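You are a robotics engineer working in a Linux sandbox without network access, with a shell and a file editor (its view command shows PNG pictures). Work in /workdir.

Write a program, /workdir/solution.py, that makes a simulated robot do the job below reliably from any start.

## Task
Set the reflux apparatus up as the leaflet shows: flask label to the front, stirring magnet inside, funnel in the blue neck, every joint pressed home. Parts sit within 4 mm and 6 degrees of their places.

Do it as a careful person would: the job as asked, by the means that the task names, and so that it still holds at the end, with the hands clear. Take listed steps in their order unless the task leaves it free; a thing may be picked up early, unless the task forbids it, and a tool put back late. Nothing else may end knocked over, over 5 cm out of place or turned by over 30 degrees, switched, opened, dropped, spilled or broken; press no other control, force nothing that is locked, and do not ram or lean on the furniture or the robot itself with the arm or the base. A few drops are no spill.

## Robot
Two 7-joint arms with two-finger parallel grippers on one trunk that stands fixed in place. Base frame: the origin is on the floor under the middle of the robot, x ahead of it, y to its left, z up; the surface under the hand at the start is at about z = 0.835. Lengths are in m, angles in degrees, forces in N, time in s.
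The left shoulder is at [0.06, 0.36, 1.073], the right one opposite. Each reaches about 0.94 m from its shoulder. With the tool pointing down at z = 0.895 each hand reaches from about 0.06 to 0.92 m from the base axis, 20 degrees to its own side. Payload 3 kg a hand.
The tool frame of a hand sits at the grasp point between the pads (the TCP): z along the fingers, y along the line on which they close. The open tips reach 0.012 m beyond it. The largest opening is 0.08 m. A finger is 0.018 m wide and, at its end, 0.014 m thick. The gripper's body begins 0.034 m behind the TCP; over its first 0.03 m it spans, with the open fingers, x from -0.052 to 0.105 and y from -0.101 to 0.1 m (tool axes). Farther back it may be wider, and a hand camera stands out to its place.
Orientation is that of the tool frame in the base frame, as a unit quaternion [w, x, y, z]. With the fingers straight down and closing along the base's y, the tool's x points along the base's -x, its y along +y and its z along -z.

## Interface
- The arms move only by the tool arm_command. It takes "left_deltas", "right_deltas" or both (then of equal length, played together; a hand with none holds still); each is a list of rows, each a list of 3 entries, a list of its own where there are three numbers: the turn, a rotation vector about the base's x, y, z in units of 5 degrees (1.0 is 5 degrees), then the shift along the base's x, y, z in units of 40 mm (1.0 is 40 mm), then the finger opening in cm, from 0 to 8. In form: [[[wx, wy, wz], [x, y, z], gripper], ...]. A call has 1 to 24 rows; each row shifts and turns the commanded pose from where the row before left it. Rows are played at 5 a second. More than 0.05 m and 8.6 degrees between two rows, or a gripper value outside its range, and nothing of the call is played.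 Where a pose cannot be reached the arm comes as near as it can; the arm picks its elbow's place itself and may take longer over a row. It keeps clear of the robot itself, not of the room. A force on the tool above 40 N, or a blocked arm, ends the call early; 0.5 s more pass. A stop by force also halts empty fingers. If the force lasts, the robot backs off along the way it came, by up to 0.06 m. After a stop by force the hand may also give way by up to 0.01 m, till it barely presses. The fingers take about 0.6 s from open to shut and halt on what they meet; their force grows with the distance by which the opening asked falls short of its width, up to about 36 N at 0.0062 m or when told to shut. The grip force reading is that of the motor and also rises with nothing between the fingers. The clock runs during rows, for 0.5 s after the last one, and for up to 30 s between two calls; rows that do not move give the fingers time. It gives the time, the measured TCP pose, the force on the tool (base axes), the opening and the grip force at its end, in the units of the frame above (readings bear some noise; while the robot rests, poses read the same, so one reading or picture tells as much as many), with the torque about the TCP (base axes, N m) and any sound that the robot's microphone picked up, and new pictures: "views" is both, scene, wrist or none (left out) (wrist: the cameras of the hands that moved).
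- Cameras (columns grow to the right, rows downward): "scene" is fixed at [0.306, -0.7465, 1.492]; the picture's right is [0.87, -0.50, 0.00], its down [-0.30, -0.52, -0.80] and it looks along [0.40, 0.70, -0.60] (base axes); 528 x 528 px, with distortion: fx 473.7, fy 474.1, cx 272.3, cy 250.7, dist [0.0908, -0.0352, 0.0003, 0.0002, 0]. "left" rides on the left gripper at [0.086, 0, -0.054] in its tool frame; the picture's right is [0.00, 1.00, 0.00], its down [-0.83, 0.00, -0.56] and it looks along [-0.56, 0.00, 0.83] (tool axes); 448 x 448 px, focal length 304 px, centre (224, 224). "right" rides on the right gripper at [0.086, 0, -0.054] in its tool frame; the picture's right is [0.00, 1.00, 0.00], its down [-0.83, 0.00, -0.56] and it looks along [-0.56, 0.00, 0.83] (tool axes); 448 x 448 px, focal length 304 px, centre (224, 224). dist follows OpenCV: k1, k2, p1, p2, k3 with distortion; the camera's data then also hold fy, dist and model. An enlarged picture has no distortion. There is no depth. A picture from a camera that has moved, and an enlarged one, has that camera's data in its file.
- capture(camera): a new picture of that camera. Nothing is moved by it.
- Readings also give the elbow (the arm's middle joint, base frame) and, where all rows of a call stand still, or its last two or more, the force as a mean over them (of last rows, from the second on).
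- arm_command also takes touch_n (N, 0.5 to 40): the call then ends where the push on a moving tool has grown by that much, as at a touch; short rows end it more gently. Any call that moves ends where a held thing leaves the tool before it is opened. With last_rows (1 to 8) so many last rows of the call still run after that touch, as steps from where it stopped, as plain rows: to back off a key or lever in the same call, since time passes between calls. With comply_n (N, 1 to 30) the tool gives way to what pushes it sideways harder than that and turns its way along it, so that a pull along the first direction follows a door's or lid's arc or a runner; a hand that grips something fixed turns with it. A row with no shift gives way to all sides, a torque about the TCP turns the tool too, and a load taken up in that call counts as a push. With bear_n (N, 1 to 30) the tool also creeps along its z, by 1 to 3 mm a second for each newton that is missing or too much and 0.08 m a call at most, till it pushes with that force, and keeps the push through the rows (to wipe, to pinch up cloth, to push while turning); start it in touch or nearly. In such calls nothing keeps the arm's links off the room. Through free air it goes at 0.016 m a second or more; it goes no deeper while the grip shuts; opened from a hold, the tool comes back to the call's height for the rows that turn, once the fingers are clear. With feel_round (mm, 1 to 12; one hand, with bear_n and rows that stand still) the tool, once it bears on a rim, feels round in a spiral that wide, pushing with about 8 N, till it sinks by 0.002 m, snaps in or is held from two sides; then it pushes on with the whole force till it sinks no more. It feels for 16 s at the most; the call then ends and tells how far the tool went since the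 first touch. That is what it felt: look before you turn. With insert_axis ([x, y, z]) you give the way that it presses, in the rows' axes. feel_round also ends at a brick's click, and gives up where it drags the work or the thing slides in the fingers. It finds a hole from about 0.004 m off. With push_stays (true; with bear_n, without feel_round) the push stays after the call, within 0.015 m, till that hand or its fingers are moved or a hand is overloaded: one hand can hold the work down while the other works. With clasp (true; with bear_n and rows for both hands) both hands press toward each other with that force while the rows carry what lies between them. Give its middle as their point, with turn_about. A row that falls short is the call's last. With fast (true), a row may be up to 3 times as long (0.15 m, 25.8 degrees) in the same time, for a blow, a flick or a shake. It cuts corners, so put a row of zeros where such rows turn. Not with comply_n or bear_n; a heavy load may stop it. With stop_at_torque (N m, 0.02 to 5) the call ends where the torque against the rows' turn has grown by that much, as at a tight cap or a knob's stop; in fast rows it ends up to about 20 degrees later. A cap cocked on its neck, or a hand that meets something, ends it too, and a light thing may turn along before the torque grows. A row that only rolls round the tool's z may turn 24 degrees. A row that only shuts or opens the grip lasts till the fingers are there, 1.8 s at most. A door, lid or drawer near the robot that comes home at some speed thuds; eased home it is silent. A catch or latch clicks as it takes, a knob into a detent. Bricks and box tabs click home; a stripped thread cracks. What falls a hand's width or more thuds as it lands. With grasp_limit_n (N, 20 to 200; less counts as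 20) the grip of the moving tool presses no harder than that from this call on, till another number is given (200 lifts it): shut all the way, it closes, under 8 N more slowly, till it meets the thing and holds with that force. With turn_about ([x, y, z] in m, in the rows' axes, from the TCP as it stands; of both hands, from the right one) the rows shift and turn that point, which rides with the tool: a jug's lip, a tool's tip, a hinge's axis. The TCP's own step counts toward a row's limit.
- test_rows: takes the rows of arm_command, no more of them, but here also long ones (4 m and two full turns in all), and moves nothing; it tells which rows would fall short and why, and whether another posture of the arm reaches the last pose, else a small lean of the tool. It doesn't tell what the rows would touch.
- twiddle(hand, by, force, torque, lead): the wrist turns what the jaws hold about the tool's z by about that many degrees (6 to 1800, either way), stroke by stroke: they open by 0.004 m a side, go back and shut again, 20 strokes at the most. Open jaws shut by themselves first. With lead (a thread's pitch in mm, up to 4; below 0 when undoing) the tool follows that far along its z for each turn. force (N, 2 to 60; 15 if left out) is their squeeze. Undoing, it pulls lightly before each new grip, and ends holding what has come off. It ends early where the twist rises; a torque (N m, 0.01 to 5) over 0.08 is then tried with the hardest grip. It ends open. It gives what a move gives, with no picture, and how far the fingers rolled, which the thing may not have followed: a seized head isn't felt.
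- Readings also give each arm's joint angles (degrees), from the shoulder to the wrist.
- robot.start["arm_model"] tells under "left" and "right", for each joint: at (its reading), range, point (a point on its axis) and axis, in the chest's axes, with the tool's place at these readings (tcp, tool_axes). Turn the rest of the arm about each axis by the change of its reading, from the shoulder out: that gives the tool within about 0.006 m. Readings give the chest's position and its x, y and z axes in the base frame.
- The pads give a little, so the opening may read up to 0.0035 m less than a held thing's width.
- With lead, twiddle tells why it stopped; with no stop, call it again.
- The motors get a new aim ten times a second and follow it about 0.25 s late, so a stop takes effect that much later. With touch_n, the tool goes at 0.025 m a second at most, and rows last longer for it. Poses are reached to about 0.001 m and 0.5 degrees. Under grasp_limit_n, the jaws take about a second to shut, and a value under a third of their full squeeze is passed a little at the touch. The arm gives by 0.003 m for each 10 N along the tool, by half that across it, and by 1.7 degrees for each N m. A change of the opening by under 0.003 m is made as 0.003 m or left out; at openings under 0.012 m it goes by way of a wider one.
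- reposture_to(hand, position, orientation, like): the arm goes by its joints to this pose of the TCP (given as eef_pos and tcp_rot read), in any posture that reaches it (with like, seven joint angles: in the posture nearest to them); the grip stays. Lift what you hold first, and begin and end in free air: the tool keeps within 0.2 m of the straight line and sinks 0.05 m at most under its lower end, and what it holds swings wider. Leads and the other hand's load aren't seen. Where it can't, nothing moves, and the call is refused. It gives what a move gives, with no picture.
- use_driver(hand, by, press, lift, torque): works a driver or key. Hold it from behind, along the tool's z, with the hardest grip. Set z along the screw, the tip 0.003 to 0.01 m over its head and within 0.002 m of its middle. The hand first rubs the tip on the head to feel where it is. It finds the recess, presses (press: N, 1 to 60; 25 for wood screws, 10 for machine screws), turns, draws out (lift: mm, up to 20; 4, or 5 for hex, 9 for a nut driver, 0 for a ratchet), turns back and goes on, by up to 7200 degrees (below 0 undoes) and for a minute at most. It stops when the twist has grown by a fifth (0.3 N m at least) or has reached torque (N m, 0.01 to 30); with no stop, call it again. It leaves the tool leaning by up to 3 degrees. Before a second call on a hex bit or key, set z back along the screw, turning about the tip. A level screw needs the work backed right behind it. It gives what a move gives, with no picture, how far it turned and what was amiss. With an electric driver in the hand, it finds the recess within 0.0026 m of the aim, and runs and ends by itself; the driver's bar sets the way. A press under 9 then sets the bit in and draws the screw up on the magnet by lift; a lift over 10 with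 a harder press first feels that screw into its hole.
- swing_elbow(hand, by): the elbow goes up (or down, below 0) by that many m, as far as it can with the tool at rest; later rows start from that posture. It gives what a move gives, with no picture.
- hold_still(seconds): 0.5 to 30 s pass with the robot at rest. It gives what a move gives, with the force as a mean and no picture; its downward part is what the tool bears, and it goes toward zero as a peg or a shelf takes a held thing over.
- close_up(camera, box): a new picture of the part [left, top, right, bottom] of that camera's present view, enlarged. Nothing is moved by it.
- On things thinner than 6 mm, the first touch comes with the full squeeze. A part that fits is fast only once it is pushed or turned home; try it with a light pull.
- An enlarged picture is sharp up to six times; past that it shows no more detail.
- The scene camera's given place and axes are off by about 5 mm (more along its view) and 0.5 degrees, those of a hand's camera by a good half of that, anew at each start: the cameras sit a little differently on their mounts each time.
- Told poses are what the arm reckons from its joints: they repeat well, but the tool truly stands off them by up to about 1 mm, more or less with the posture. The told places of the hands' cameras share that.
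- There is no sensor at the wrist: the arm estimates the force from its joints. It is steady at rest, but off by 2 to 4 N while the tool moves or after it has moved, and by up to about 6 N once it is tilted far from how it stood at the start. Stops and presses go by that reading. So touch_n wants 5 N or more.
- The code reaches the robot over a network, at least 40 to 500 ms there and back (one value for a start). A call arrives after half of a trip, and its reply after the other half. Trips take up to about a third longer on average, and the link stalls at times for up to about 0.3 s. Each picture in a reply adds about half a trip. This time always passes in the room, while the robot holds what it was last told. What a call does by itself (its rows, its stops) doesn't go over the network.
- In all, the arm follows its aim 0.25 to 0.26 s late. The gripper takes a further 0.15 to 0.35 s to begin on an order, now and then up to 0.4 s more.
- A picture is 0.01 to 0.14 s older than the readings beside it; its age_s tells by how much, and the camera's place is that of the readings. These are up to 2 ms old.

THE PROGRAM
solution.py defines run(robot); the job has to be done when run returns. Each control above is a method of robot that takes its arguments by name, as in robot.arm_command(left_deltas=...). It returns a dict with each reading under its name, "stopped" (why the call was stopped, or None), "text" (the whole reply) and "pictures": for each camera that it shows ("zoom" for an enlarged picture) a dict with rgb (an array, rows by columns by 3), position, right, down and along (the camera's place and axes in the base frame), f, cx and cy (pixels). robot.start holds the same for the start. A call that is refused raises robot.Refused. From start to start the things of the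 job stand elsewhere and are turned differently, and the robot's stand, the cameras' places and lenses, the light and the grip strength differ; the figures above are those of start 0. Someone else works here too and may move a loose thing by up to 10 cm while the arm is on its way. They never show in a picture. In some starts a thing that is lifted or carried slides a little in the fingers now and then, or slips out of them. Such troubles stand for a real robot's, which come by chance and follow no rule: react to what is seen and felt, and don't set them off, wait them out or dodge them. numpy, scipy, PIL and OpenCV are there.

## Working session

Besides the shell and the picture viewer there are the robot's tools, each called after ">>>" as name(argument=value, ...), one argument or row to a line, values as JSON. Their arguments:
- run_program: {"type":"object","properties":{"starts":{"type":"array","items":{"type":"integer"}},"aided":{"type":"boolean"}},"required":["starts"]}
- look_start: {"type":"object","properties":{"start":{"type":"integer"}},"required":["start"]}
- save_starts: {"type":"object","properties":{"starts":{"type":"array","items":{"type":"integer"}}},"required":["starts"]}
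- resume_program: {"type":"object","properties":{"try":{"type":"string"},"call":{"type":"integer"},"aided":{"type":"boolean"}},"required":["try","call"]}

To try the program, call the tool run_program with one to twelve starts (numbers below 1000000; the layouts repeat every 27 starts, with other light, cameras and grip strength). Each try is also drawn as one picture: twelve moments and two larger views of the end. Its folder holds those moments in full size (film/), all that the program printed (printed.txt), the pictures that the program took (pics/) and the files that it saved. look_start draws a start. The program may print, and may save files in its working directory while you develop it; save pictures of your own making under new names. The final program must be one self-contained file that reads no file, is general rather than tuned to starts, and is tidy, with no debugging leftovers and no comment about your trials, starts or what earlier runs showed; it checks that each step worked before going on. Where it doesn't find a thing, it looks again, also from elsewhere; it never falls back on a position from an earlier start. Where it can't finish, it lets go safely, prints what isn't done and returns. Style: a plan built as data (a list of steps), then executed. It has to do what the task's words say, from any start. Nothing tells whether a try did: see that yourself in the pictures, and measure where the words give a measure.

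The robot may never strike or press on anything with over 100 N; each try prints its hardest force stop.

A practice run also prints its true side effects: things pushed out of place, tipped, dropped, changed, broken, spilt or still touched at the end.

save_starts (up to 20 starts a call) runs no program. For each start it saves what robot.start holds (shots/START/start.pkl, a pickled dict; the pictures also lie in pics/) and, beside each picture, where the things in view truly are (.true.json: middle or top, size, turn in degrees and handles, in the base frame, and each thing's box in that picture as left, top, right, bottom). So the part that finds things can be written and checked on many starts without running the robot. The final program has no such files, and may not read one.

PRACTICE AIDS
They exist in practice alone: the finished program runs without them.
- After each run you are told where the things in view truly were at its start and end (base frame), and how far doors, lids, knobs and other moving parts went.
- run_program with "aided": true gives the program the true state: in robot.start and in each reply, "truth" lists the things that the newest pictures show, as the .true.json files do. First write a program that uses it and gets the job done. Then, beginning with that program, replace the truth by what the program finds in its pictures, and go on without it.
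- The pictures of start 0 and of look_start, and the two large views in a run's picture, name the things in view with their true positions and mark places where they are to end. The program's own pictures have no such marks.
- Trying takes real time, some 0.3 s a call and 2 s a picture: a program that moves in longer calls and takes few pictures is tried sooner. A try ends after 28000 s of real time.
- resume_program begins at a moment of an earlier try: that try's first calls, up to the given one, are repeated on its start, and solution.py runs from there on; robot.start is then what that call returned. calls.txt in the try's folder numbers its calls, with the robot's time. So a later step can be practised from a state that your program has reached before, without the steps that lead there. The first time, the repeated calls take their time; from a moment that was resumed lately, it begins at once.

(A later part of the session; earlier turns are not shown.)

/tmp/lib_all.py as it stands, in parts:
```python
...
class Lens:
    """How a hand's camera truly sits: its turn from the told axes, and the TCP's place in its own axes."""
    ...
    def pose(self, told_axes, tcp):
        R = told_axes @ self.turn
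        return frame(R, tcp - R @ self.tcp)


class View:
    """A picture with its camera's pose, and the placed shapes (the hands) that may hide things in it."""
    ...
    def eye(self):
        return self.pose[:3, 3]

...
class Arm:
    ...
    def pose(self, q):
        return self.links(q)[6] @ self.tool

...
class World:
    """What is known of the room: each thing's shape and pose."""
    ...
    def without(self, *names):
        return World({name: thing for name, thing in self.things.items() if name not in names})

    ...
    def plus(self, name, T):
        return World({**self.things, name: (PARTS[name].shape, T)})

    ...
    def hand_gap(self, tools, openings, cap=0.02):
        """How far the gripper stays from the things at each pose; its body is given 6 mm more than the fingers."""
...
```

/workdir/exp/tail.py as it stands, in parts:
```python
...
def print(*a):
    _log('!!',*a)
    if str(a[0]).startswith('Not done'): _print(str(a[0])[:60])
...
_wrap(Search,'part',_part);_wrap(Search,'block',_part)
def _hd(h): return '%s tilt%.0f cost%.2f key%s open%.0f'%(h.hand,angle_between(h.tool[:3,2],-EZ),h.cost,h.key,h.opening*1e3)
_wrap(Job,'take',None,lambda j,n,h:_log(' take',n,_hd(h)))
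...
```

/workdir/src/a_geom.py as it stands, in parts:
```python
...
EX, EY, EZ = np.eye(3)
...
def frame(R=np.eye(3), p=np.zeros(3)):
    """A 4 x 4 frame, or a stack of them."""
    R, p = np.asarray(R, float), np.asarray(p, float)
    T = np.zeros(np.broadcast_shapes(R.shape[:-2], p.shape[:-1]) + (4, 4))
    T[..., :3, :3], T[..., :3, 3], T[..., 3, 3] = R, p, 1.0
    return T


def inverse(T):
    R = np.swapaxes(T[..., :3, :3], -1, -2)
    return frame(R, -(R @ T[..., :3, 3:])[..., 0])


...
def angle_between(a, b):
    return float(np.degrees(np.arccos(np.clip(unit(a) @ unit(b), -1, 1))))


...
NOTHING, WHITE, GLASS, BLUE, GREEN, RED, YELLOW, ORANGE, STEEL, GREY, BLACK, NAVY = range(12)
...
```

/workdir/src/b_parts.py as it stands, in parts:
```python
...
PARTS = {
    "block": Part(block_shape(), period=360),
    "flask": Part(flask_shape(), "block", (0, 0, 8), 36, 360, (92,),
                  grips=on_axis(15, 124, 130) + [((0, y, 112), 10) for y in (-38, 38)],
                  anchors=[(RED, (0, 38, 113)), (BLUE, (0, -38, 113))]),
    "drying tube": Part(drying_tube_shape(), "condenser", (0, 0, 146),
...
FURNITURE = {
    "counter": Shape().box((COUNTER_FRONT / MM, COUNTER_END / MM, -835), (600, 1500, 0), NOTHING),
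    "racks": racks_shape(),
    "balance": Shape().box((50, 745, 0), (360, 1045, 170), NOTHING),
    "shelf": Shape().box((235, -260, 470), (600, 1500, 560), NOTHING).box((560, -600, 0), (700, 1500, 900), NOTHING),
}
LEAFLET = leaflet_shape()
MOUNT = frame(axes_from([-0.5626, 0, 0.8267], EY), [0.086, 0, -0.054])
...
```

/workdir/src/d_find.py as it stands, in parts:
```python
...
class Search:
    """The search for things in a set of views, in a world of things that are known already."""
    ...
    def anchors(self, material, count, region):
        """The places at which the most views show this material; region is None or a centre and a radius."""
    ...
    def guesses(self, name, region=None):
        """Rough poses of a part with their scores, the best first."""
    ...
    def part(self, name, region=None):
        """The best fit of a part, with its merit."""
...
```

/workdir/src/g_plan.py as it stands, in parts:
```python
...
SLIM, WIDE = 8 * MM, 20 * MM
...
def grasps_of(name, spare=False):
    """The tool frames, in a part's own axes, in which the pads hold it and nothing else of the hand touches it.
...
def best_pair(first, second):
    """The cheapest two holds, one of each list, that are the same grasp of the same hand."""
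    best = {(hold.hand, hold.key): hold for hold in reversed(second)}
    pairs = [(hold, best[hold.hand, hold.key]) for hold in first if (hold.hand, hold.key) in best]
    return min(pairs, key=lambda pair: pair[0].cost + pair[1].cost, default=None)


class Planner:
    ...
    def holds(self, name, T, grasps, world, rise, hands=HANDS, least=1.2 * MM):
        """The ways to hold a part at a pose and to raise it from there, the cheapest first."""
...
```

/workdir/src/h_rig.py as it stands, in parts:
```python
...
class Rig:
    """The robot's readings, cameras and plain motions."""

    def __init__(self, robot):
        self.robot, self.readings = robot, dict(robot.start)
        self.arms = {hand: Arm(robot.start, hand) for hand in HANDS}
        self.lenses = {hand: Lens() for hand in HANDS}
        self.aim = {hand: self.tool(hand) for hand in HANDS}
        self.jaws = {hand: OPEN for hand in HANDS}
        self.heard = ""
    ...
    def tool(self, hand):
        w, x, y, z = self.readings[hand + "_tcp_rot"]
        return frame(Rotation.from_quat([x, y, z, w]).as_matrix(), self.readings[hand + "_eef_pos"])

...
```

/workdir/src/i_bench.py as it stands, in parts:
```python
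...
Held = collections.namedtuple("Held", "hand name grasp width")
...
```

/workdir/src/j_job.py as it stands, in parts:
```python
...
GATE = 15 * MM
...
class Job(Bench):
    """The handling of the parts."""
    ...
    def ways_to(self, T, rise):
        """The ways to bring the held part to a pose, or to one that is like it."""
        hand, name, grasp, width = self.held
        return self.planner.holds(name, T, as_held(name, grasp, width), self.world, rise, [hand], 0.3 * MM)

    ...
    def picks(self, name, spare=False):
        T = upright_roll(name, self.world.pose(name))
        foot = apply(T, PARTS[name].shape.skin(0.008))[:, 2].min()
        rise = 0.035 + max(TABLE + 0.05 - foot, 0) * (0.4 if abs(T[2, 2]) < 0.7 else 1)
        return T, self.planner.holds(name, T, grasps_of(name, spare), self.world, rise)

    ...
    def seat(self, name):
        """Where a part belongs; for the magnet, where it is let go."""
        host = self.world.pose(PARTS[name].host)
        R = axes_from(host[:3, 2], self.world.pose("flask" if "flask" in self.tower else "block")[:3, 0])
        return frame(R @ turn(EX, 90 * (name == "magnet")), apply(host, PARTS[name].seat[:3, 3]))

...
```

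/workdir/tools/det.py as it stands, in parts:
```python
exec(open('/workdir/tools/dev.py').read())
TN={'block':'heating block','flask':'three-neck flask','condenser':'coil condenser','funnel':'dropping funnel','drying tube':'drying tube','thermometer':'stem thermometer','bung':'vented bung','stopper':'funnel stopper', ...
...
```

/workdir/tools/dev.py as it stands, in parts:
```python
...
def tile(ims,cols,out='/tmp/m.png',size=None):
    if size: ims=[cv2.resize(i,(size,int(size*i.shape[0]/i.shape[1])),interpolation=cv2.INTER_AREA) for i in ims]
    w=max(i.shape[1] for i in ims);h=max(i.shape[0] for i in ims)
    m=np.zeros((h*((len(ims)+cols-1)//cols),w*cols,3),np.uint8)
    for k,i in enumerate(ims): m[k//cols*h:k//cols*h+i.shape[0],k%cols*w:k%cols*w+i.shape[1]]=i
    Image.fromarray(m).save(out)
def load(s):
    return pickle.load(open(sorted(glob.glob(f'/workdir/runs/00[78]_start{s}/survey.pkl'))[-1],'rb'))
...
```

```bash
cd /workdir && python3 - <<'E'
import json,glob
seen={}
for f in sorted(glob.glob('shots/0/pics/*.true.json')):
    for t in json.load(open(f))['things']: seen[t['name']]=t
for t in seen.values(): print({k:v for k,v in t.items() if k!='box'})
E
cat tools/dev.py | head -60; python3 - <<'E'
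import cv2,numpy as np
d='/workdir/runs/015_start0/ov/'
fs=['0076_held_flask','0087_refit_flask_0.78','0101_refit_flask_0.78','0104_refit_flask_0.08','0388_refit_magnet_0.71','0392_refit_sleeve_0.55','0395_refit_sleeve_0.52','0398_held_sleeve']
ims=[cv2.resize(cv2.imread(d+f+'.jpg'),(400,400)) for f in fs]
cv2.imwrite('/tmp/m.png',np.vstack([np.hstack(ims[:4]),np.hstack(ims[4:])]))
E
```

```text
{'name': 'heating block', 'centre': [0.813, -0.082, 0.864], 'size': [0.131, 0.135, 0.058], 'yaw': -76.0, 'tilt': 0, 'foot_top_z': [0.835, 0.893]}
{'name': 'stirring magnet', 'centre': [0.625, -0.39, 0.868], 'size': [0.019, 0.01, 0.01], 'yaw': -90.0, 'tilt': 0, 'foot_top_z': [0.863, 0.873]}
{'name': 'dial thermometer', 'centre': [0.787, 0.189, 0.852], 'size': [0.032, 0.032, 0.094], 'yaw': 51.0, 'tilt': 92, 'foot_top_z': [0.835, 0.87]}
{'name': 'three-neck flask', 'centre': [0.619, 0.145, 0.884], 'size': [0.1, 0.1, 0.135], 'yaw': 91.0, 'tilt': 92, 'foot_top_z': [0.832, 0.937]}
{'name': 'thermometer adaptor', 'centre': [0.652, 0.049, 0.845], 'size': [0.019, 0.019, 0.047], 'yaw': 61.0, 'tilt': 90, 'foot_top_z': [0.835, 0.854]}
{'name': 'rubber sleeve', 'centre': [0.628, -0.342, 0.872], 'size': [0.019, 0.019, 0.018], 'yaw': -89.0, 'tilt': 0, 'foot_top_z': [0.863, 0.881]}
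{'name': 'stem thermometer', 'centre': [0.776, 0.301, 0.925], 'size': [0.012, 0.014, 0.173], 'yaw': -90.0, 'tilt': 1, 'foot_top_z': [0.839, 1.012]}
{'name': 'dropping funnel', 'centre': [0.733, -0.21, 0.917], 'size': [0.03, 0.035, 0.139], 'yaw': -90.0, 'tilt': 0, 'foot_top_z': [0.848, 0.987]}
{'name': 'funnel stopper', 'centre': [0.685, -0.137, 0.845], 'size': [0.024, 0.024, 0.035], 'yaw': 171.0, 'tilt': 73, 'foot_top_z': [0.827, 0.864]}
{'name': 'coil condenser', 'centre': [0.588, -0.153, 0.848], 'size': [0.03, 0.048, 0.167], 'yaw': -55.0, 'tilt': 90, 'foot_top_z': [0.83, 0.867]}
{'name': 'drying tube', 'centre': [0.797, -0.362, 0.847], 'size': [0.024, 0.024, 0.091], 'yaw': -81.0, 'tilt': 90, 'foot_top_z': [0.835, 0.859]}
{'name': 'vented bung', 'centre': [0.622, 0.016, 0.845], 'size': [0.021, 0.021, 0.043], 'yaw': 96.0, 'tilt': 77, 'foot_top_z': [0.83, 0.86]}
import sys,glob,pickle,os,time
sys.path.insert(0,'/workdir/tools')
_src=''.join(open(f).read() for f in sorted(glob.glob('/workdir/src/*.py')))
open('/tmp/lib_all.py','w').write(_src)
exec(compile(_src,'/tmp/lib_all.py','exec'))
from PIL import Image
np.set_printoptions(precision=3,suppress=True,linewidth=200)
def overlay(view,items,scale=1,others=()):
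    im=cv2.resize(view.rgb,None,fx=scale,fy=scale,interpolation=cv2.INTER_CUBIC)
    for shape,T in items:
        d=np.linalg.norm(T[:3,3]-view.eye)
        p,u,n,a,b=visible_edges(shape,T,view,max(5*d/view.f/scale,0.0003),others)
        for q in u: cv2.circle(im,(int((q[0]*scale-.5)*16),int((q[1]*scale-.5)*16)),12,(255,0,255),-1,cv2.LINE_AA,4)
    return im
def tile(ims,cols,out='/tmp/m.png',size=None):
    if size: ims=[cv2.resize(i,(size,int(size*i.shape[0]/i.shape[1])),interpolation=cv2.INTER_AREA) for i in ims]
    w=max(i.shape[1] for i in ims);h=max(i.shape[0] for i in ims)
    m=np.zeros((h*((len(ims)+cols-1)//cols),w*cols,3),np.uint8)
    for k,i in enumerate(ims): m[k//cols*h:k//cols*h+i.shape[0],k%cols*w:k%cols*w+i.shape[1]]=i
    Image.fromarray(m).save(out)
def load(s):
    return pickle.load(open(sorted(glob.glob(f'/workdir/runs/00[78]_start{s}/survey.pkl'))[-1],'rb'))
def truths(D):
    T={}
    for v in D:
        for t in v.get('truth') or []: T[t['name']]=t
    return T
_MOUNT=frame(np.array([[0,1,0],[-.8267,0,-.5626],[-.5626,0,.8267]]).T,[0.086,0,-0.054])
def calview(s,v,_C={}):
    if not _C: _C.update(pickle.load(open('/workdir/tools/cal12.pkl','rb')))
    c=_C[s];k=int(v['cam']=='left'); w=View(v);w.told=frame(w.told_axes,v['position'])
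    R=w.told[:3,:3]@Rotation.from_rotvec(c['rot'][k]*1e-3).as_matrix()
    P=(w.told@inverse(_MOUNT))[:3,3]-c['off'][k]+(k-.5)*c['lr']*1e-3+[0,0,0.00075]
    w.pose=frame(R,P-R@c['pc'][k]); return w
def unwrap(view,T,zr,rr,k=6):
    z=T[:3,2];mid=T[:3,3]+z*np.mean(zr)*MM;s=unit(np.cross(z,view.eye-mid))
    Z,Rr=np.meshgrid(np.arange(zr[0]*k,zr[1]*k)/k+.5/k,np.arange(-rr*k,rr*k)/k+.5/k)
    im=sample(view.rgb,view.project(T[:3,3]+Z[...,None]*MM*z+Rr[...,None]*MM*s)[0]).copy()
    for a in range(0,zr[1],5):
        x=int((a-zr[0])*k); cv2.line(im,(x,0),(x,8 if a%10 else 14),(255,255,0),1)
        if a%10==0:
            cv2.putText(im,str(a),(x+2,24),0,0.4,(255,255,0),1)
        for r in range(-(rr//5)*5,rr,5): im[int((r+rr)*k),min(x,im.shape[1]-1)]=(255,0,255); im[int((r+rr)*k)-1,min(x,im.shape[1]-1)]=(255,0,255)
    cv2.putText(im,'%.0f'%angle_between(z,view.eye-mid),(2,im.shape[0]-4),0,0.4,(0,255,255),1)
    return im
def edge_score(shape,cases,step=0.0015):
    tot=0;n=0
    for views,T in cases:
        e=EdgeProfiles(shape,T,views,T[:3,3],0.5*MM,step,())
        tot+=np.sqrt(e.raw[:,e.BINS]*e.strength[:,e.BINS]).sum();n+=len(e.raw)
    return tot/n
def tune(make,P,cases,keys=None,rounds=3,span=(1.5,0.6,0.3),step=0.0015,**kw):
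    for r in range(rounds):
        sh=make(**P)
        F=[fit_pose(sh,T,views,**kw) for views,T in cases]
        cases[:]=[(c[0],f.pose) for c,f in zip(cases,F)]
        print('q',np.array([f.quality for f in F]))
        for k in keys or P:
            ds=np.linspace(-span[r],span[r],7)
            sc=[edge_score(make(**{**P,k:P[k]+d}),cases,step) for d in ds]
```

View /tmp/m.png

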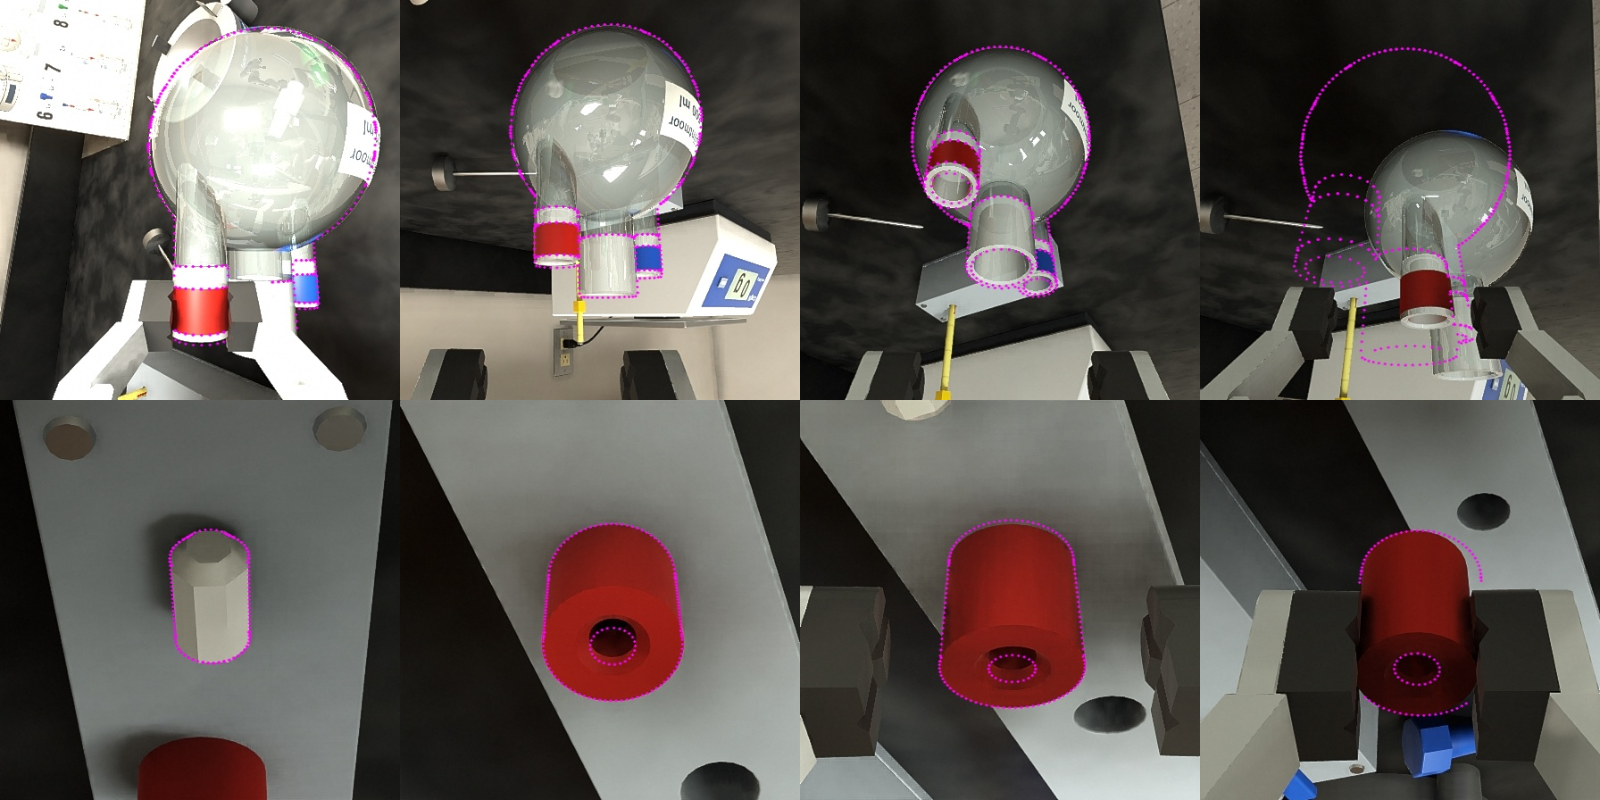

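```bash
cd /workdir && cat src/c_fit.py src/e_arm.py; cat tools/plan.py | head -40
```

```text
# ---------------------------------------------------------------- pictures and pose fitting

class Lens:
    """How a hand's camera truly sits: its turn from the told axes, and the TCP's place in its own axes."""

    def __init__(self, turn=np.eye(3), tcp=inverse(MOUNT)[:3, 3]):
        self.turn, self.tcp = turn, tcp

    def pose(self, told_axes, tcp):
        R = told_axes @ self.turn
        return frame(R, tcp - R @ self.tcp)


class View:
    """A picture with its camera's pose, and the placed shapes (the hands) that may hide things in it."""

    def __init__(self, picture, tcp=np.zeros(3), lens=Lens(), screens=()):
        u, _, w = np.linalg.svd(np.stack([picture["right"], picture["down"], picture["along"]], 1))
        self.told_axes, self.told_eye, self.tcp = u @ w, np.array(picture["position"]), tcp
        self.pose = lens.pose(self.told_axes, tcp)
        self.rgb = np.asarray(picture["rgb"])
        self.size = self.rgb.shape[0]
        self.f, self.centre = picture["f"], np.array([picture["cx"], picture["cy"]])
        self.screens = list(screens)

    @property
    def eye(self):
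        return self.pose[:3, 3]

    def project(self, points):
        """Pixel coordinates and depth."""
        q = (np.asarray(points) - self.eye) @ self.pose[:3, :3]
        return q[..., :2] / np.maximum(q[..., 2:], 1e-3) * self.f + self.centre, q[..., 2]

    def rays(self, pixels):
        xy = (np.asarray(pixels, float) - self.centre) / self.f
        return unit(np.concatenate([xy, np.ones_like(xy[..., :1])], -1)) @ self.pose[:3, :3].T

    def tones(self, pixels, blur):
        """The blurred picture, its bright end compressed, at a two-dimensional array of pixel coordinates."""
        low = np.clip(pixels.min((0, 1)) - 3 * blur - 2, 0, self.size - 2).astype(int)
        high = np.clip(pixels.max((0, 1)) + 3 * blur + 3, low + 2, self.size).astype(int)
        image = cv2.GaussianBlur(compress(self.rgb[low[1]:high[1], low[0]:high[0]]), (0, 0), max(blur, 0.6))
        at = (pixels - low - 0.5).astype(np.float32)
        return cv2.remap(image, at[..., 0], at[..., 1], cv2.INTER_LINEAR, borderMode=cv2.BORDER_REPLICATE)

    def sees(self, points, others=(), border=3, screened=True):
        """Which points lie in the picture and are hidden by none of the placed shapes."""
        pixels, depth = self.project(points)
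        seen = (depth > 0.02) & (pixels > border).all(1) & (pixels < self.size - border).all(1)
        rays, reach = unit(points - self.eye), np.linalg.norm(points - self.eye, axis=1)
        for shape, T in [*(self.screens if screened else ()), *others]:
            to_shape = apply(T, shape.middle) - self.eye
            along = rays @ to_shape
            near = seen & (to_shape @ to_shape - along ** 2 < shape.extent ** 2) & (along - shape.extent < reach)
            if near.any():
                seen[near] = shape.cast(apply(inverse(T), self.eye), rays[near] @ T[:3, :3])[0] > reach[near] - 0.5 * MM
        return seen


def compress(rgb):
    return np.sqrt((np.asarray(rgb, np.float32) + 8) / 263)


def visible_edges(shape, T, view, step, others):
    """Edge points of a placed shape: place, pixel, pixel normal and the materials on both sides."""
    eye = apply(inverse(T), view.eye)
    points, tangents = shape.outline(eye, step)
    count = len(points)
    extra, marks = shape.marked(eye, step)
    points = np.vstack([points, extra])
    tangents = np.vstack([tangents, unit(marks[:, 3:6] - marks[:, :3])])
    rays, reach = unit(points - eye), np.linalg.norm(points - eye, axis=1)
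    across = np.cross(rays, tangents)
    keep = (np.linalg.norm(across, axis=1) > 0.25) & (shape.cast(eye, rays, 0.1 * MM)[0] > reach - 1.5 * MM)
    across = unit(across)
    ahead, behind = (shape.cast(eye, unit(points[:count] + sign * 0.2 * MM * across[:count] - eye))[1]
                     for sign in (1, -1))
    inward = (across[count:] * marks[:, 9:12]).sum(1) > 0
    ahead = np.r_[ahead, np.where(inward, marks[:, 12], marks[:, 13])].astype(int)
    behind = np.r_[behind, np.where(inward, marks[:, 13], marks[:, 12])].astype(int)
    keep &= ahead != behind
    points, tangents, across = apply(T, points[keep]), tangents[keep] @ T[:3, :3].T, across[keep] @ T[:3, :3].T
    seen = view.sees(points + across * MM, others) & view.sees(points - across * MM, others)
    points, tangents, across = points[seen], tangents[seen], across[seen]
    pixels = view.project(points)[0]
    normals = unit(view.project(points + tangents * 0.1 * MM)[0] - pixels)[:, ::-1] * [1, -1]
    normals *= np.sign((normals * (view.project(points + across * 0.1 * MM)[0] - pixels)).sum(1))[:, None]
    return points, pixels, normals, ahead[keep][seen], behind[keep][seen]


class EdgeProfiles:
    """Edge strength across every model edge of every view, as a function of a small change of pose."""

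    BINS = 24

    def __init__(self, shape, T, views, centre, reach, step, others):
        motions, strengths, pitches, view_of = [np.zeros((0, 6))], [np.zeros((0, 2 * self.BINS + 1))], [], []
        for k, view in enumerate(views):
            points, pixels, normals, ahead, behind = visible_edges(shape, T, view, step, others)
            if len(points) == 0:
                continue
            depth = view.project(points)[1]
            metres = np.median(depth) / view.f
            pitch = max(0.5, reach / metres / self.BINS)
            offsets = np.arange(-self.BINS - 1, self.BINS + 2) * pitch
            grid = pixels[:, None] + normals[:, None] * offsets[:, None]
            along = (normals[:, ::-1] * [1, -1])[:, None] * max(1.0, 0.3 * step / metres)
            blur = max(0.5, 0.7 * pitch)
            tones = view.tones(np.vstack([grid - along, grid, grid + along]), blur).reshape(3, len(grid), -1, 3).mean(0)
            slope = (tones[:, 2:] - tones[:, :-2]) / (2 * pitch) * np.hypot(blur, 0.8) * 2.5
            size = np.linalg.norm(slope, axis=2)
            expected = unit(compress(COLOURS[ahead]) - compress(COLOURS[behind]))
            agree = np.maximum((slope * expected[:, None]).sum(2) / (size + 1e-6), 0)
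            unsure = np.where((ahead == NOTHING) | (behind == NOTHING), 0.4, 0.1)[:, None]
            strengths.append(size * (unsure + (1 - unsure) * agree ** 2))
            xy = (pixels - view.centre) / view.f
            push = np.c_[normals, -(normals * xy).sum(1)] @ view.pose[:3, :3].T * (view.f / depth / pitch)[:, None]
            motions.append(np.c_[push, np.cross(points - centre, push)])
            pitches += [pitch * metres] * len(points)
            view_of += [k] * len(points)
        self.motion, self.raw = np.vstack(motions), np.vstack(strengths)
        self.strength = self.raw ** 2 / (self.raw ** 2 + 0.12 ** 2)
        self.pitch, self.view_of = np.array(pitches), np.array(view_of, int)

    def search(self, mean, root, rng):
        """The change of pose, drawn from a Gaussian and then narrowed, that meets the most edges."""
        rows = np.arange(len(self.motion))[::1 + len(self.motion) // 500]
        centre, spread = np.zeros(6), np.eye(6)
        for width in (2.5, 2.0, 1.5, 1.0):
            table = ndimage.gaussian_filter1d(self.strength[rows], width, axis=1)
            table[:, [0, -1]] = table.mean()
            draws = centre + rng.standard_normal((1500, 6)) @ spread.T
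            bins = np.clip(np.rint((mean + draws @ root.T) @ self.motion[rows].T) + self.BINS, 0, 2 * self.BINS)
            score = table[np.arange(len(rows)), bins.astype(int)].mean(1) - 0.002 * (draws ** 2).sum(1)
            best = draws[np.argsort(-score)[:25]]
            centre, spread = best[:5].mean(0), np.linalg.cholesky(np.cov(best.T) + 0.002 * np.eye(6))
        return mean + root @ best[0]

    def settle(self, change, mean, information, width):
        """Robust least squares onto the nearest strong edges; gives the change and its information."""
        low, mid, high = self.raw[:, :-2], self.raw[:, 1:-1], self.raw[:, 2:]
        peaks = np.where((mid > low) & (mid >= high), self.strength[:, 1:-1] * np.sqrt(mid), 0)
        places = np.arange(1 - self.BINS, self.BINS) + np.clip(
            0.5 * (high - low) / np.maximum(2 * mid - low - high, 1e-9), -0.5, 0.5)
        worth = min(1.0, 40 * len(set(self.view_of)) / len(self.motion))
        for sigma in np.geomspace(width, max(width / 3, 0.2 * MM), 8):
            bins = np.maximum(sigma / self.pitch, 1.2)
            gap = places - (self.motion @ change)[:, None]
            pull = peaks * np.exp(-0.5 * (gap / bins[:, None]) ** 2)
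            total = pull.sum(1) + 1e-9
            weight = worth * total / (total + 0.1) / bins ** 2
            normal = (self.motion * weight[:, None]).T @ self.motion + information
            change = change + np.linalg.solve(normal, self.motion.T @ (weight * (pull * gap).sum(1) / total)
                                              + information @ (mean - change))
        return change, normal

    def support(self, change):
        """For each edge point, how strong an edge lies on it."""
        gap = abs(np.arange(-self.BINS, self.BINS + 1) - (self.motion @ change)[:, None])
        return (self.strength * (gap <= np.maximum(0.5 * MM / self.pitch, 1.6)[:, None])).max(1)


class Fit:
    """A fitted pose, the share of its edges that the views show, and how loosely they fix it (m)."""

    def __init__(self, pose, quality=0.0, by_view=(), looseness=1.0):
        self.pose, self.quality, self.by_view, self.looseness = pose, quality, by_view, looseness


def fit_pose(shape, T, views, shift=3 * MM, tilt=5.0, others=(), axes=np.eye(3), pivot=None, step=None):
    """Refine a pose from the edges in the views.

    shift (m) and tilt (degrees) are the expected errors along and about the given axes, at the pivot.
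    """
    pivot = shape.middle if pivot is None else np.asarray(pivot, float)
    extent = shape.extent + np.linalg.norm(pivot - shape.middle)
    step = step or float(np.clip(extent / 20, 1 * MM, 3 * MM))
    shift, tilt = np.ones(3) * shift, np.ones(3) * np.radians(tilt)
    root = np.zeros((6, 6))
    root[:3, :3], root[3:, 3:] = axes * shift, axes * tilt
    information = np.linalg.inv(root @ root.T)
    wide = max(2.0 * np.hypot(shift.max(), 0.7 * extent * np.median(tilt)), 2 * MM)
    first, rng, result = T, np.random.default_rng(0), Fit(T)
    for stage, reach in enumerate((wide, max(wide / 3, 2 * MM), 1.5 * MM)):
        centre = apply(T, pivot)
        mean = np.r_[apply(first, pivot) - centre, rotvec(first[:3, :3] @ T[:3, :3].T)]
        edges = EdgeProfiles(shape, T, views, centre, reach, step, others)
        if len(edges.motion) < 12:
            return Fit(T)
        change = edges.search(mean, root, rng) if stage == 0 else np.zeros(6)
        change, normal = edges.settle(change, mean, information, reach / (8, 4, 4)[stage])
        T = shifted(turned_about(T, Rotation.from_rotvec(change[3:]).as_matrix(), centre), change[:3])
        support = edges.support(change)
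        by_view = [support[edges.view_of == k].mean() if (edges.view_of == k).sum() >= 8 else np.nan
                   for k in range(len(views))]
        result = Fit(T, support.mean(), by_view, np.sqrt(np.linalg.eigvalsh(np.linalg.inv(normal)[:3, :3])[-1]))
    return result


# ---------------------------------------------------------------- camera calibration

def find_tcp(views, close_ups, opening):
    """The TCP's place in a camera's axes, from the lines that show on the fingers."""
    lines, half = Shape(), opening / MM / 2
    for side, (start, end, face, inward, *materials) in itertools.product((1, -1), FINGER_LINES):
        lines.mark(*(np.add(point, (0, half, 0)) * (1, side, 1) for point in (start, end)), face,
                   np.multiply(inward, (1, side, 1)), *materials)
    lines.bounds = -np.array([9, half + 10, 8]) * MM, np.array([9, half + 10, 8]) * MM
    told = np.mean([(view.tcp - view.told_eye) @ view.told_axes for view in views], 0)
    views, close_ups = [[copy.copy(view) for view in group] for group in (views[:3], close_ups)]
    for view in views + close_ups:
        view.pose, view.screens = np.eye(4), []
    fits = []
    for start in (told, Lens().tcp, *(Lens().tcp + 3 * MM * np.vstack([np.eye(3), -np.eye(3)]))):
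        T = fit_pose(lines, frame(MOUNT[:3, :3].T, start), views + close_ups, 1.8 * MM, 0.2, pivot=np.zeros(3), step=0.5 * MM).pose
        fits.append(fit_pose(lines, T, close_ups, 0.6 * MM, 0.2, pivot=np.zeros(3), step=0.5 * MM))
    return max(fits, key=lambda fit: fit.quality).pose[:3, 3]


def matched_rays(views):
    """Rays (camera axes) of the features that two views share, with the numbers of the views."""
    sift, features, matches = cv2.SIFT_create(2000, contrastThreshold=0.01, enable_precise_upscale=True), [], []
    for view in views:
        mask = np.full((view.size,) * 2, 255, np.uint8)
        mask[290:, :130] = mask[290:, 318:] = 0
        points, marks = sift.detectAndCompute((compress(view.rgb).mean(2) * 250).astype(np.uint8), mask)
        small = [k for k, point in enumerate(points) if point.size < 12]
        features.append((view.rays(np.reshape([points[k].pt for k in small], (-1, 2)) + 0.5),
                         marks[small] if small else None))
    for i, j in itertools.combinations(range(len(views)), 2):
        if min(len(features[i][0]), len(features[j][0])) < 10:
            continue
        pairs = [(a.queryIdx, a.trainIdx) for a, b in cv2.BFMatcher().knnMatch(features[i][1], features[j][1], k=2)
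                 if a.distance < 0.8 * b.distance]
        a, b = (features[k][0][column] for k, column in zip((i, j), np.reshape(pairs, (-1, 2)).astype(int).T))
        normal, base = np.cross(a, b), views[j].eye - views[i].eye
        reach = np.array([dot(np.cross(base, ray), normal) / (dot(normal, normal) + 1e-12) for ray in (b, a)])
        good = (abs(unit(normal) @ base) < 0.012) & (reach > 0.15).all(0) & (reach < 0.9).all(0)
        matches += [(i, j, u @ views[i].pose[:3, :3], v @ views[j].pose[:3, :3], r)
                    for u, v, r in zip(a[good], b[good], np.hypot(*reach)[good])]
    return [np.array(column) for column in zip(*matches)]


def find_turns(views, lenses):
    """The turn of each hand's camera that makes the rays to common features meet; views: (hand, view)."""
    hands = np.array([HANDS.index(hand) for hand, _ in views])
    told, tcps = (np.array([getattr(view, key) for _, view in views]) for key in ("told_axes", "tcp"))
    offsets = np.array([lenses[hand].tcp for hand, _ in views])
    i, j, a, b, reach = matched_rays([view for _, view in views])

    def misses(x, scale):
        R = told @ Rotation.from_rotvec(x[:6].reshape(2, 3)[hands] * 1e-3).as_matrix()
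        eyes = tcps - (R @ offsets[..., None])[..., 0] + (hands[:, None] - 0.5) * x[6:] * MM
        normal = unit(np.cross((R[i] @ a[..., None])[..., 0], (R[j] @ b[..., None])[..., 0]))
        miss = dot(normal, eyes[j] - eyes[i]) / reach * 304 / scale
        return np.r_[np.sign(miss) * np.sqrt(np.log1p(miss * miss)) * scale / 0.4, x[:6] / 5, x[6:]]

    x = np.zeros(9)
    for scale in (3, 1, 0.5):
        x = least_squares(misses, x, args=(scale,)).x
    return dict(zip(HANDS, Rotation.from_rotvec(x[:6].reshape(2, 3) * 1e-3).as_matrix()))


# ---------------------------------------------------------------- kinematics

class Arm:
    """Forward and inverse kinematics of one arm, from the model that the robot tells."""

    def __init__(self, start, hand):
        model, self.hand = start["arm_model"][hand], hand
        chest = frame(np.transpose(start["chest axes"]), start["chest position"])
        self.low, self.high = np.transpose(model["range"])
        self.points, self.axes = apply(chest, model["point"]), unit(model["axis"]) @ chest[:3, :3].T
        self.tool = chest @ frame(axes_from(model["tool_axes"][2], np.array(model["tool_axes"][0])), model["tcp"])
        links = self.links(-np.array(model["at"]))
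        self.points = np.array([apply(link, point) for link, point in zip(links, self.points)])
        self.axes = np.array([link[:3, :3] @ axis for link, axis in zip(links, self.axes)])
        self.tool = links[6] @ self.tool
        self.shoulder, self.elbow, self.wrist = self.points[[0, 3, 4]]
        self.low[3] = 34.0

    def links(self, q):
        """How each link has moved from where it is with all joints at zero."""
        links, T = [], np.eye(4)
        for k in range(7):
            R = turn(self.axes[k], q[..., k])
            T = T @ frame(R, self.points[k] - R @ self.points[k])
            links.append(T)
        return links

    def pose(self, q):
        return self.links(q)[6] @ self.tool

    def balls(self, q):
        """Centres and radii of balls that cover the upper arm, the forearm and the wrist."""
        links = self.links(q)
        up, side = unit(self.wrist - self.shoulder), self.axes[5]
        out = np.cross(up, side)
        groups = [(2, [self.shoulder + up * 0.14, self.shoulder + up * 0.25, self.elbow], [0.085, 0.085, 0.095]),
                  (4, [self.wrist - up * 0.28, self.wrist - up * 0.19], [0.075, 0.08]),
                  (4, [self.wrist - up * d + side * s for d in (0.1, 0.0) for s in (-0.06, 0.06)], [0.06] * 4),
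                  (5, [self.wrist, self.wrist + out * 0.085 + up * 0.03, self.wrist + out * 0.088 - up * 0.035],
                   [0.06, 0.06, 0.052])]
        return (np.concatenate([apply(links[k], centres) for k, centres, _ in groups], -2),
                np.concatenate([radii for _, _, radii in groups]))

    def postures(self, T, keep=6):
        """For each of a stack of tool poses, a few different joint postures and their strains, the easiest first."""
        up, normal = unit(self.wrist - self.shoulder), self.axes[3]
        upper, fore = self.elbow - self.shoulder, self.wrist - self.elbow
        a, b = np.linalg.norm(upper), np.linalg.norm(fore)
        q7 = np.arange(self.low[6] + 6, self.high[6] - 5, 5.0)
        back = inverse(self.pose(np.outer(q7, np.eye(7)[6])))
        reach = apply(T, apply(back, self.wrist)) - self.shoulder
        pin = (back[:, :3, :3] @ self.axes[5]) @ np.swapaxes(T[:, :3, :3], 1, 2)
        span, way = np.linalg.norm(reach, axis=-1), unit(reach)
        with np.errstate(all="ignore"):
            at_shoulder = np.arccos((a * a + span * span - b * b) / (2 * a * span))
            at_wrist = np.arccos((b * b + span * span - a * a) / (2 * b * span))
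            upper_lean = at_shoulder + np.radians(angle_between(upper, up))
            fore_lean = -at_wrist - np.radians(angle_between(fore, up))
            first = unit(pin - dot(pin, way)[..., None] * way)
            cos = -dot(pin, way) / (np.tan(fore_lean) * dot(pin, first))
            sin = np.sqrt(1 - cos * cos)
        crest = np.stack([cos[..., None] * first + sign * sin[..., None] * np.cross(way, first) for sign in (1, -1)], 2)
        level = unit(np.cross(EZ, way))[:, :, None] * SIDE[self.hand]
        swivel = np.degrees(np.arctan2(dot(crest, level), crest[..., 2] / np.hypot(way[..., :1], way[..., 1:2])))
        n, k, branch = np.nonzero((swivel > -50) & (swivel < 120))
        crest, swivel, way, pin = crest[n, k, branch], swivel[n, k, branch], way[n, k], pin[n, k]
        arm, forearm = (np.cos(lean[n, k])[:, None] * way + np.sin(lean[n, k])[:, None] * crest
                        for lean in (upper_lean, fore_lean))
        hinge, sense = np.cross(crest, way), self.axes @ up
        q1 = angle_about(self.axes[0], np.cross(normal, up), arm)
        q1 = np.where(abs(q1) > 110, wrap(q1 + 180), q1)
        axle = turn(self.axes[0], q1) @ normal
        q = np.stack([q1, angle_about(axle, up, arm), angle_about(sense[2] * arm, axle, hinge),
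                      angle_about(hinge, arm, forearm), angle_about(sense[4] * forearm, hinge, pin),
                      angle_about(pin, forearm, T[n, :3, 2]), q7[k]], -1)
        strain = self.strain(q) + 0.4 * ((swivel - 10) / 80) ** 2 + 0.15 * (q[:, 2] / 100) ** 2
        family = np.clip((swivel + 50) // 34, 0, 4).astype(int) * 2 + (abs(q[:, 4]) > 90)
        order = np.argsort(-strain)
        best, strains = np.zeros((len(T), 10, 7)), np.full((len(T), 10), np.inf)
        best[n[order], family[order]], strains[n[order], family[order]] = q[order], strain[order]
        order = np.argsort(strains, 1)[:, :keep]
        return np.take_along_axis(best, order[..., None], 1), np.take_along_axis(strains, order, 1)

    def strain(self, q):
        """How awkward postures are: 0 at ease, about 1 near a joint's end, infinite past it."""
        margin = np.minimum(q - self.low, self.high - q)
        strain = (np.maximum(1 - margin / [30, 20, 30, 22, 30, 25, 25], 0) ** 2).sum(-1)
        return np.where((margin > 4).all(-1), strain, np.inf)

    def jacobian(self, q, point):
        """The tool's pose, and how each joint shifts a point of the tool (first three rows) and turns it."""
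        links = self.links(q)
        T = links[6] @ self.tool
        axes = np.stack([link[..., :3, :3] @ axis for link, axis in zip(links, self.axes)], -2)
        centres = np.stack([apply(link, centre) for link, centre in zip(links, self.points)], -2)
        return T, np.swapaxes(np.concatenate([np.cross(axes, apply(T, point)[..., None, :] - centres), axes], -1), -1, -2)

    def nudge(self, q, point, goals):
        """Postures near the given ones that bring a point of the tool to the goals, whichever way the tool turns."""
        weights = np.array([1.0, 1.0, 1.0, 1.0, 0.15, 0.15, 0.05])
        for _ in range(5):
            T, J = self.jacobian(q, point)
            q = np.clip(q + least_step(J[..., :3, :], goals - apply(T, point), weights, 1e-3), self.low + 4, self.high - 4)
        return q

    def follow(self, q, goals):
        """The postures to which a short straight move of the tool leads, and their strains."""
        for _ in range(4):
            T, J = self.jacobian(q, np.zeros(3))
            error = np.concatenate([goals[..., :3, 3] - T[..., :3, 3],
                                    0.5 * np.cross(T[..., :3, :3], goals[..., :3, :3], axis=-2).sum(-1)], -1)
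            q = q + least_step(J, error, np.ones(7), 2e-4)
        return q, np.where(abs(error).max(-1) < 0.004, self.strain(q), np.inf)


def least_step(J, error, weights, damping):
    """The least joint step (degrees) that removes an error."""
    across = np.swapaxes(J, -1, -2)
    pull = np.linalg.solve((J * weights) @ across + damping * np.eye(J.shape[-2]), error[..., None])
    return np.degrees(weights * (across @ pull)[..., 0])
__name__='x'
exec(open('/workdir/tools/det.py').read())
ORDER=['flask','dial','magnet','adaptor','sleeve','thermometer','funnel','stopper','condenser','drying tube','bung']
def start_of(s): return pickle.load(open(f'/workdir/shots/{s}/start.pkl','rb'))
def sim(s,X,Y):
    W,G=gtworld(s);st=start_of(s);P=Planner({h:Arm(st,h) for h in HANDS})
    for n,T in G.items(): W.put(n,T)
    room=W.pose('racks')[:3,3]
    W.put('block',frame(turn(EZ,180),room+[X,Y,0]));out='%d (%.2f %.2f)'%(s,*W.pose('block')[:2,3])
    for n in ORDER:
        t0=time.time();part=PARTS[n];seat=W.pose(part.host)@part.seat
        if n=='magnet': seat=W.pose('flask')@frame(axes_from(EY,EZ),[0,0,.145])
        g=grasps_of(n);T=W.pose(n)
        if not part.period: T=frame(axes_from(T[:3,2],EZ),T[:3,3])
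        seats=P.holds(n,seat,g,W,part.dip+.02);picks=P.holds(n,T,g,W,.06)
        pr=best_pair(picks,seats)
        def d(h): return '%s%d/%.1f'%(h.hand[0],angle_between(h.tool[:3,2],-EZ),h.cost)
        out+=' | %s '%n[:4]
        if pr: out+=d(pr[0])+'>'+d(pr[1])
        if not seats: out+='NOSEAT'
        elif not picks: out+='NOPICK'
        elif not pr or pr[0].cost+pr[1].cost>2.5:
            c,h,pose=P.relay(n,T,picks,seats,W,{});out+=' RELAY %.1f'%c
        out+=' %.0fs'%(time.time()-t0)
        W.put(n,seat if n!='magnet' else W.pose('flask')@frame(p=[0,0,.02]))
    print(out,flush=True)
if 'X' in sys.argv:
    X,Y=map(float,sys.argv[sys.argv.index('X')+1:])
    for s in sys.argv[1:sys.argv.index('X')]: sim(int(s),X,Y)
```

View /workdir/runs/015_start0/film.png

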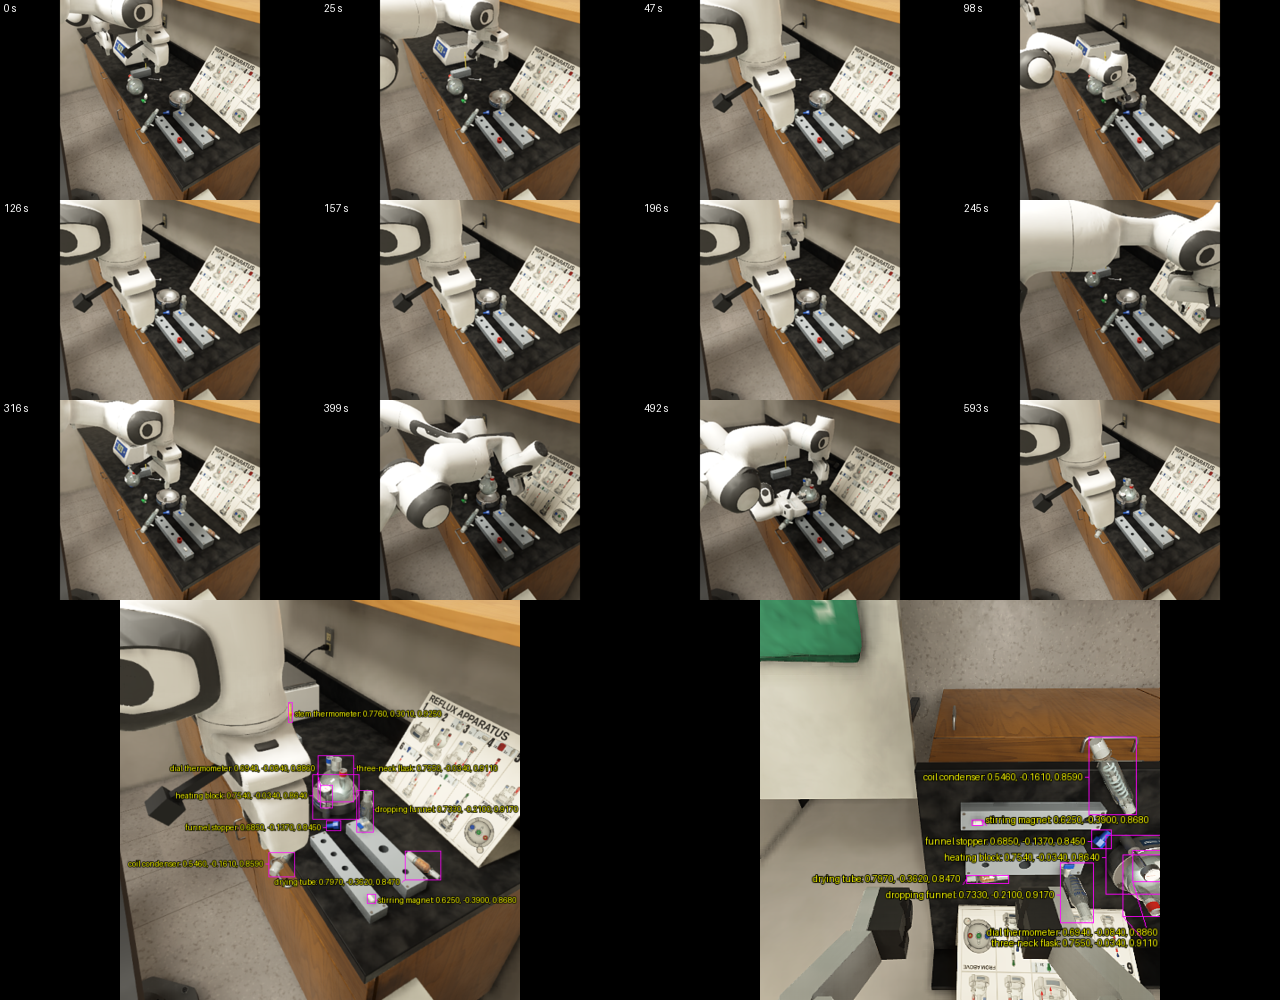

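```bash
cd /workdir && cat > tools/ck.py <<'E'
import sys
exec(open('/workdir/tools/dev.py').read())
class _R:
    class Refused(Exception): pass
def job(path):
    c=pickle.load(open(glob.glob('/workdir/runs/'+path)[0],'rb'));r=_R();r.start=c['readings']
    j=Job(r);j.tower,j.lost,j.held=c['tower'],c['lost'],c['held'] and Held(*c['held']);j.rig.aim,j.rig.jaws=c['aim'],c['jaws']
    j.rig.lenses={h:Lens(*l) for h,l in c['lenses'].items()}
    j.world=World({n:(PARTS[n].shape if n in PARTS else FURNITURE.get(n,LEAFLET),T) for n,T in c['poses'].items()});return j
def hd(h): return '%s tilt%.0f cost%.2f key%s open%.0f'%(h.hand,angle_between(h.tool[:3,2],-EZ),h.cost,h.key,h.opening*1e3)
def ovs(run,pats,cols=4,size=400):
    fs=[f for p in pats for f in sorted(glob.glob(f'/workdir/runs/{run}*/ov/{p}*'))];ims=[]
    for f in fs:
        im=cv2.imread(f)[...,::-1]
        for k in range(im.shape[1]//im.shape[0]):
            t=cv2.resize(im[:,k*im.shape[0]:(k+1)*im.shape[0]],(size,size),interpolation=cv2.INTER_AREA);cv2.putText(t,os.path.basename(f)[:-4],(3,12),0,0.45,(0,255,255),1);ims.append(t)
    tile(ims,cols)
E
cat > /tmp/a.py <<'E'
exec(open('/workdir/tools/ck.py').read())
j=job('015*/ck_417.pkl')
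print(j.world.pose('magnet'),j.world.pose('racks')[:3,3])
T,p=j.picks('magnet');print(len(p))
seats=j.planner.holds('magnet',j.seat('magnet'),grasps_of('magnet'),j.world,GATE);print(len(seats))
g=grasps_of('magnet');print(len(g.frames))
tools=T@g.frames
gap=j.world.without('magnet').hand_gap(tools,g.widths+SLIM,0.012);print(np.sort(gap)[::-1][:10])
j=job('015*/ck_57.pkl');n='flask';part=PARTS[n]
seats=j.planner.holds(n,j.seat(n),grasps_of(n),j.world,part.dip+GATE);T,p=j.picks(n)
pr=best_pair(p,seats);print([hd(h) for h in pr], pr[0].grasp, pr[1].grasp, pr[0].width)
h=pr[1]
for w in (h.width,0.0207):
  j.held=Held(h.hand,n,h.grasp,w);print(len(j.ways_to(j.seat(n),part.dip+GATE)), World().plus(n,np.eye(4)).hand_gap(h.grasp[None],w+SLIM,0.01))
E
OMP_NUM_THREADS=1 python3 -W ignore /tmp/a.py
```

```text
[[-0.804  0.595  0.005  0.625]
 [-0.072 -0.105  0.992 -0.386]
 [ 0.591  0.797  0.127  0.864]
 [ 0.     0.     0.     1.   ]] [ 0.625 -0.29   0.835]
0
56
720
[-0.003 -0.003 -0.003 -0.003 -0.004 -0.004 -0.004 -0.004 -0.005 -0.005]
['left tilt62 cost0.65 key(False, 154, np.float64(45.0)) open40', 'left tilt45 cost1.05 key(False, 154, np.float64(45.0)) open40'] [[ 0.5    0.707 -0.5    0.003]
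 [ 0.5   -0.707 -0.5    0.041]
 [-0.707 -0.    -0.707  0.117]
 [ 0.     0.     0.     1.   ]] [[ 0.5    0.707 -0.5    0.003]
 [ 0.5   -0.707 -0.5    0.041]
 [-0.707 -0.    -0.707  0.117]
 [ 0.     0.     0.     1.   ]] 0.02
1 [0.003]
1 [0.003]
```

```bash
cd /workdir && ls runs/015_start0/pics | sed -n '60,110p' | tr '\n' ' '; cat runs/015_start0/pics/$(ls runs/015_start0/pics | grep json | sed -n 35p); echo; sed -n '107,116p' runs/015_start0/calls.txt | cut -c1-150; du -sh runs; df -h /workdir | tail -1
```

```text
089_left.png 092_left.json 092_left.png 105_zoom.json 105_zoom.png 121_zoom.json 121_zoom.png 125_right.json 125_right.png 141_left.json 141_left.png 145_left.json 145_left.png 151_left.json 151_left.png 156_left.json 156_left.png 161_left.json 161_left.png 165_left.json 165_left.png 176_right.json 176_right.png 181_right.json 181_right.png 187_right.json 187_right.png 193_right.json 193_right.png 197_right.json 197_right.png 202_right.json 202_right.png 207_right.json 207_right.png 211_right.json 211_right.png 223_left.json 223_left.png 227_left.json 227_left.png 233_left.json 233_left.png 239_left.json 239_left.png 243_left.json 243_left.png 248_left.json 248_left.png 257_right.json 257_right.png {"position": [0.4908, 0.256, 1.1821], "right": [-0.0025, 1.0, -0.0006], "down": [0.8265, 0.0024, 0.5631], "along": [0.5631, 0.0008, -0.8265], "f": 304.4, "cx": 224.0, "cy": 224.0, "age_s": 0.018}
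107 174.0 s reposture_to
108 176.1 s reposture_to
109 177.5 s reposture_to
110 178.7 s reposture_to
111 179.6 s reposture_to
112 181.1 s arm_command
113 182.9 s arm_command
114 184.3 s arm_command
115 185.6 s reposture_to
116 186.9 s reposture_to
849M	runs
/dev/vda        252G  2.3G   79G   3% /
```

```bash
cd /workdir && cat > /tmp/a.py <<'E'
exec(open('/workdir/tools/ck.py').read())
import json
j=job('015*/ck_57.pkl')
def V(f):
    p=json.load(open(f));p['rgb']=np.array(Image.open(f[:-4]+'png').convert('RGB'));h='left' if 'left' in f else 'right'
    v=View(p);tcp=(frame(v.told_axes,p['position'])@inverse(MOUNT))[:3,3];return View(p,tcp,j.rig.lenses[h])
fs=[f for f in sorted(glob.glob('runs/015_start0/pics/*.json')) if 141<=int(os.path.basename(f)[:3])<=211]
views=[V(f) for f in fs];print(len(views))
W=j.world.without('flask');S=Search(views,W)
for m in (RED,BLUE): print(np.array(S.anchors(m,4,None)))
g=S.guesses('flask');print([(T[:3,3],T[:3,2],round(s,2)) for T,s in g])
f,m=S.part('flask');print(f.quality,m,f.pose)
tile([v.rgb for v in views[:6]],3)
E
OMP_NUM_THREADS=1 python3 -W ignore /tmp/a.py
```

```text
14
[[0.598 0.208 1.007]
 [0.638 0.18  0.943]]
[[0.599 0.261 1.003]]
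[(array([0.641, 0.227, 0.838]), array([ 0.021, -0.057,  0.998]), np.float64(0.27)), (array([0.63 , 0.179, 0.896]), array([-0.463,  0.373,  0.804]), np.float64(0.11)), (array([0.522, 0.179, 1.043]), array([ 0.564,  0.822, -0.075]), np.float64(0.07)), (array([0.652, 0.293, 0.909]), array([-0.331, -0.943, -0.001]), np.float64(0.05)), (array([0.512, 0.187, 1.037]), array([0.764, 0.643, 0.049]), np.float64(0.05)), (array([0.622, 0.222, 0.893]), array([ 0.086, -0.02 ,  0.996]), np.float64(0.04))]
0.7230204485785344 0.4849893850986995 [[-1.    -0.002 -0.     0.642]
 [ 0.002 -1.    -0.001  0.222]
 [-0.    -0.001  1.     0.834]
 [ 0.     0.     0.     1.   ]]
```

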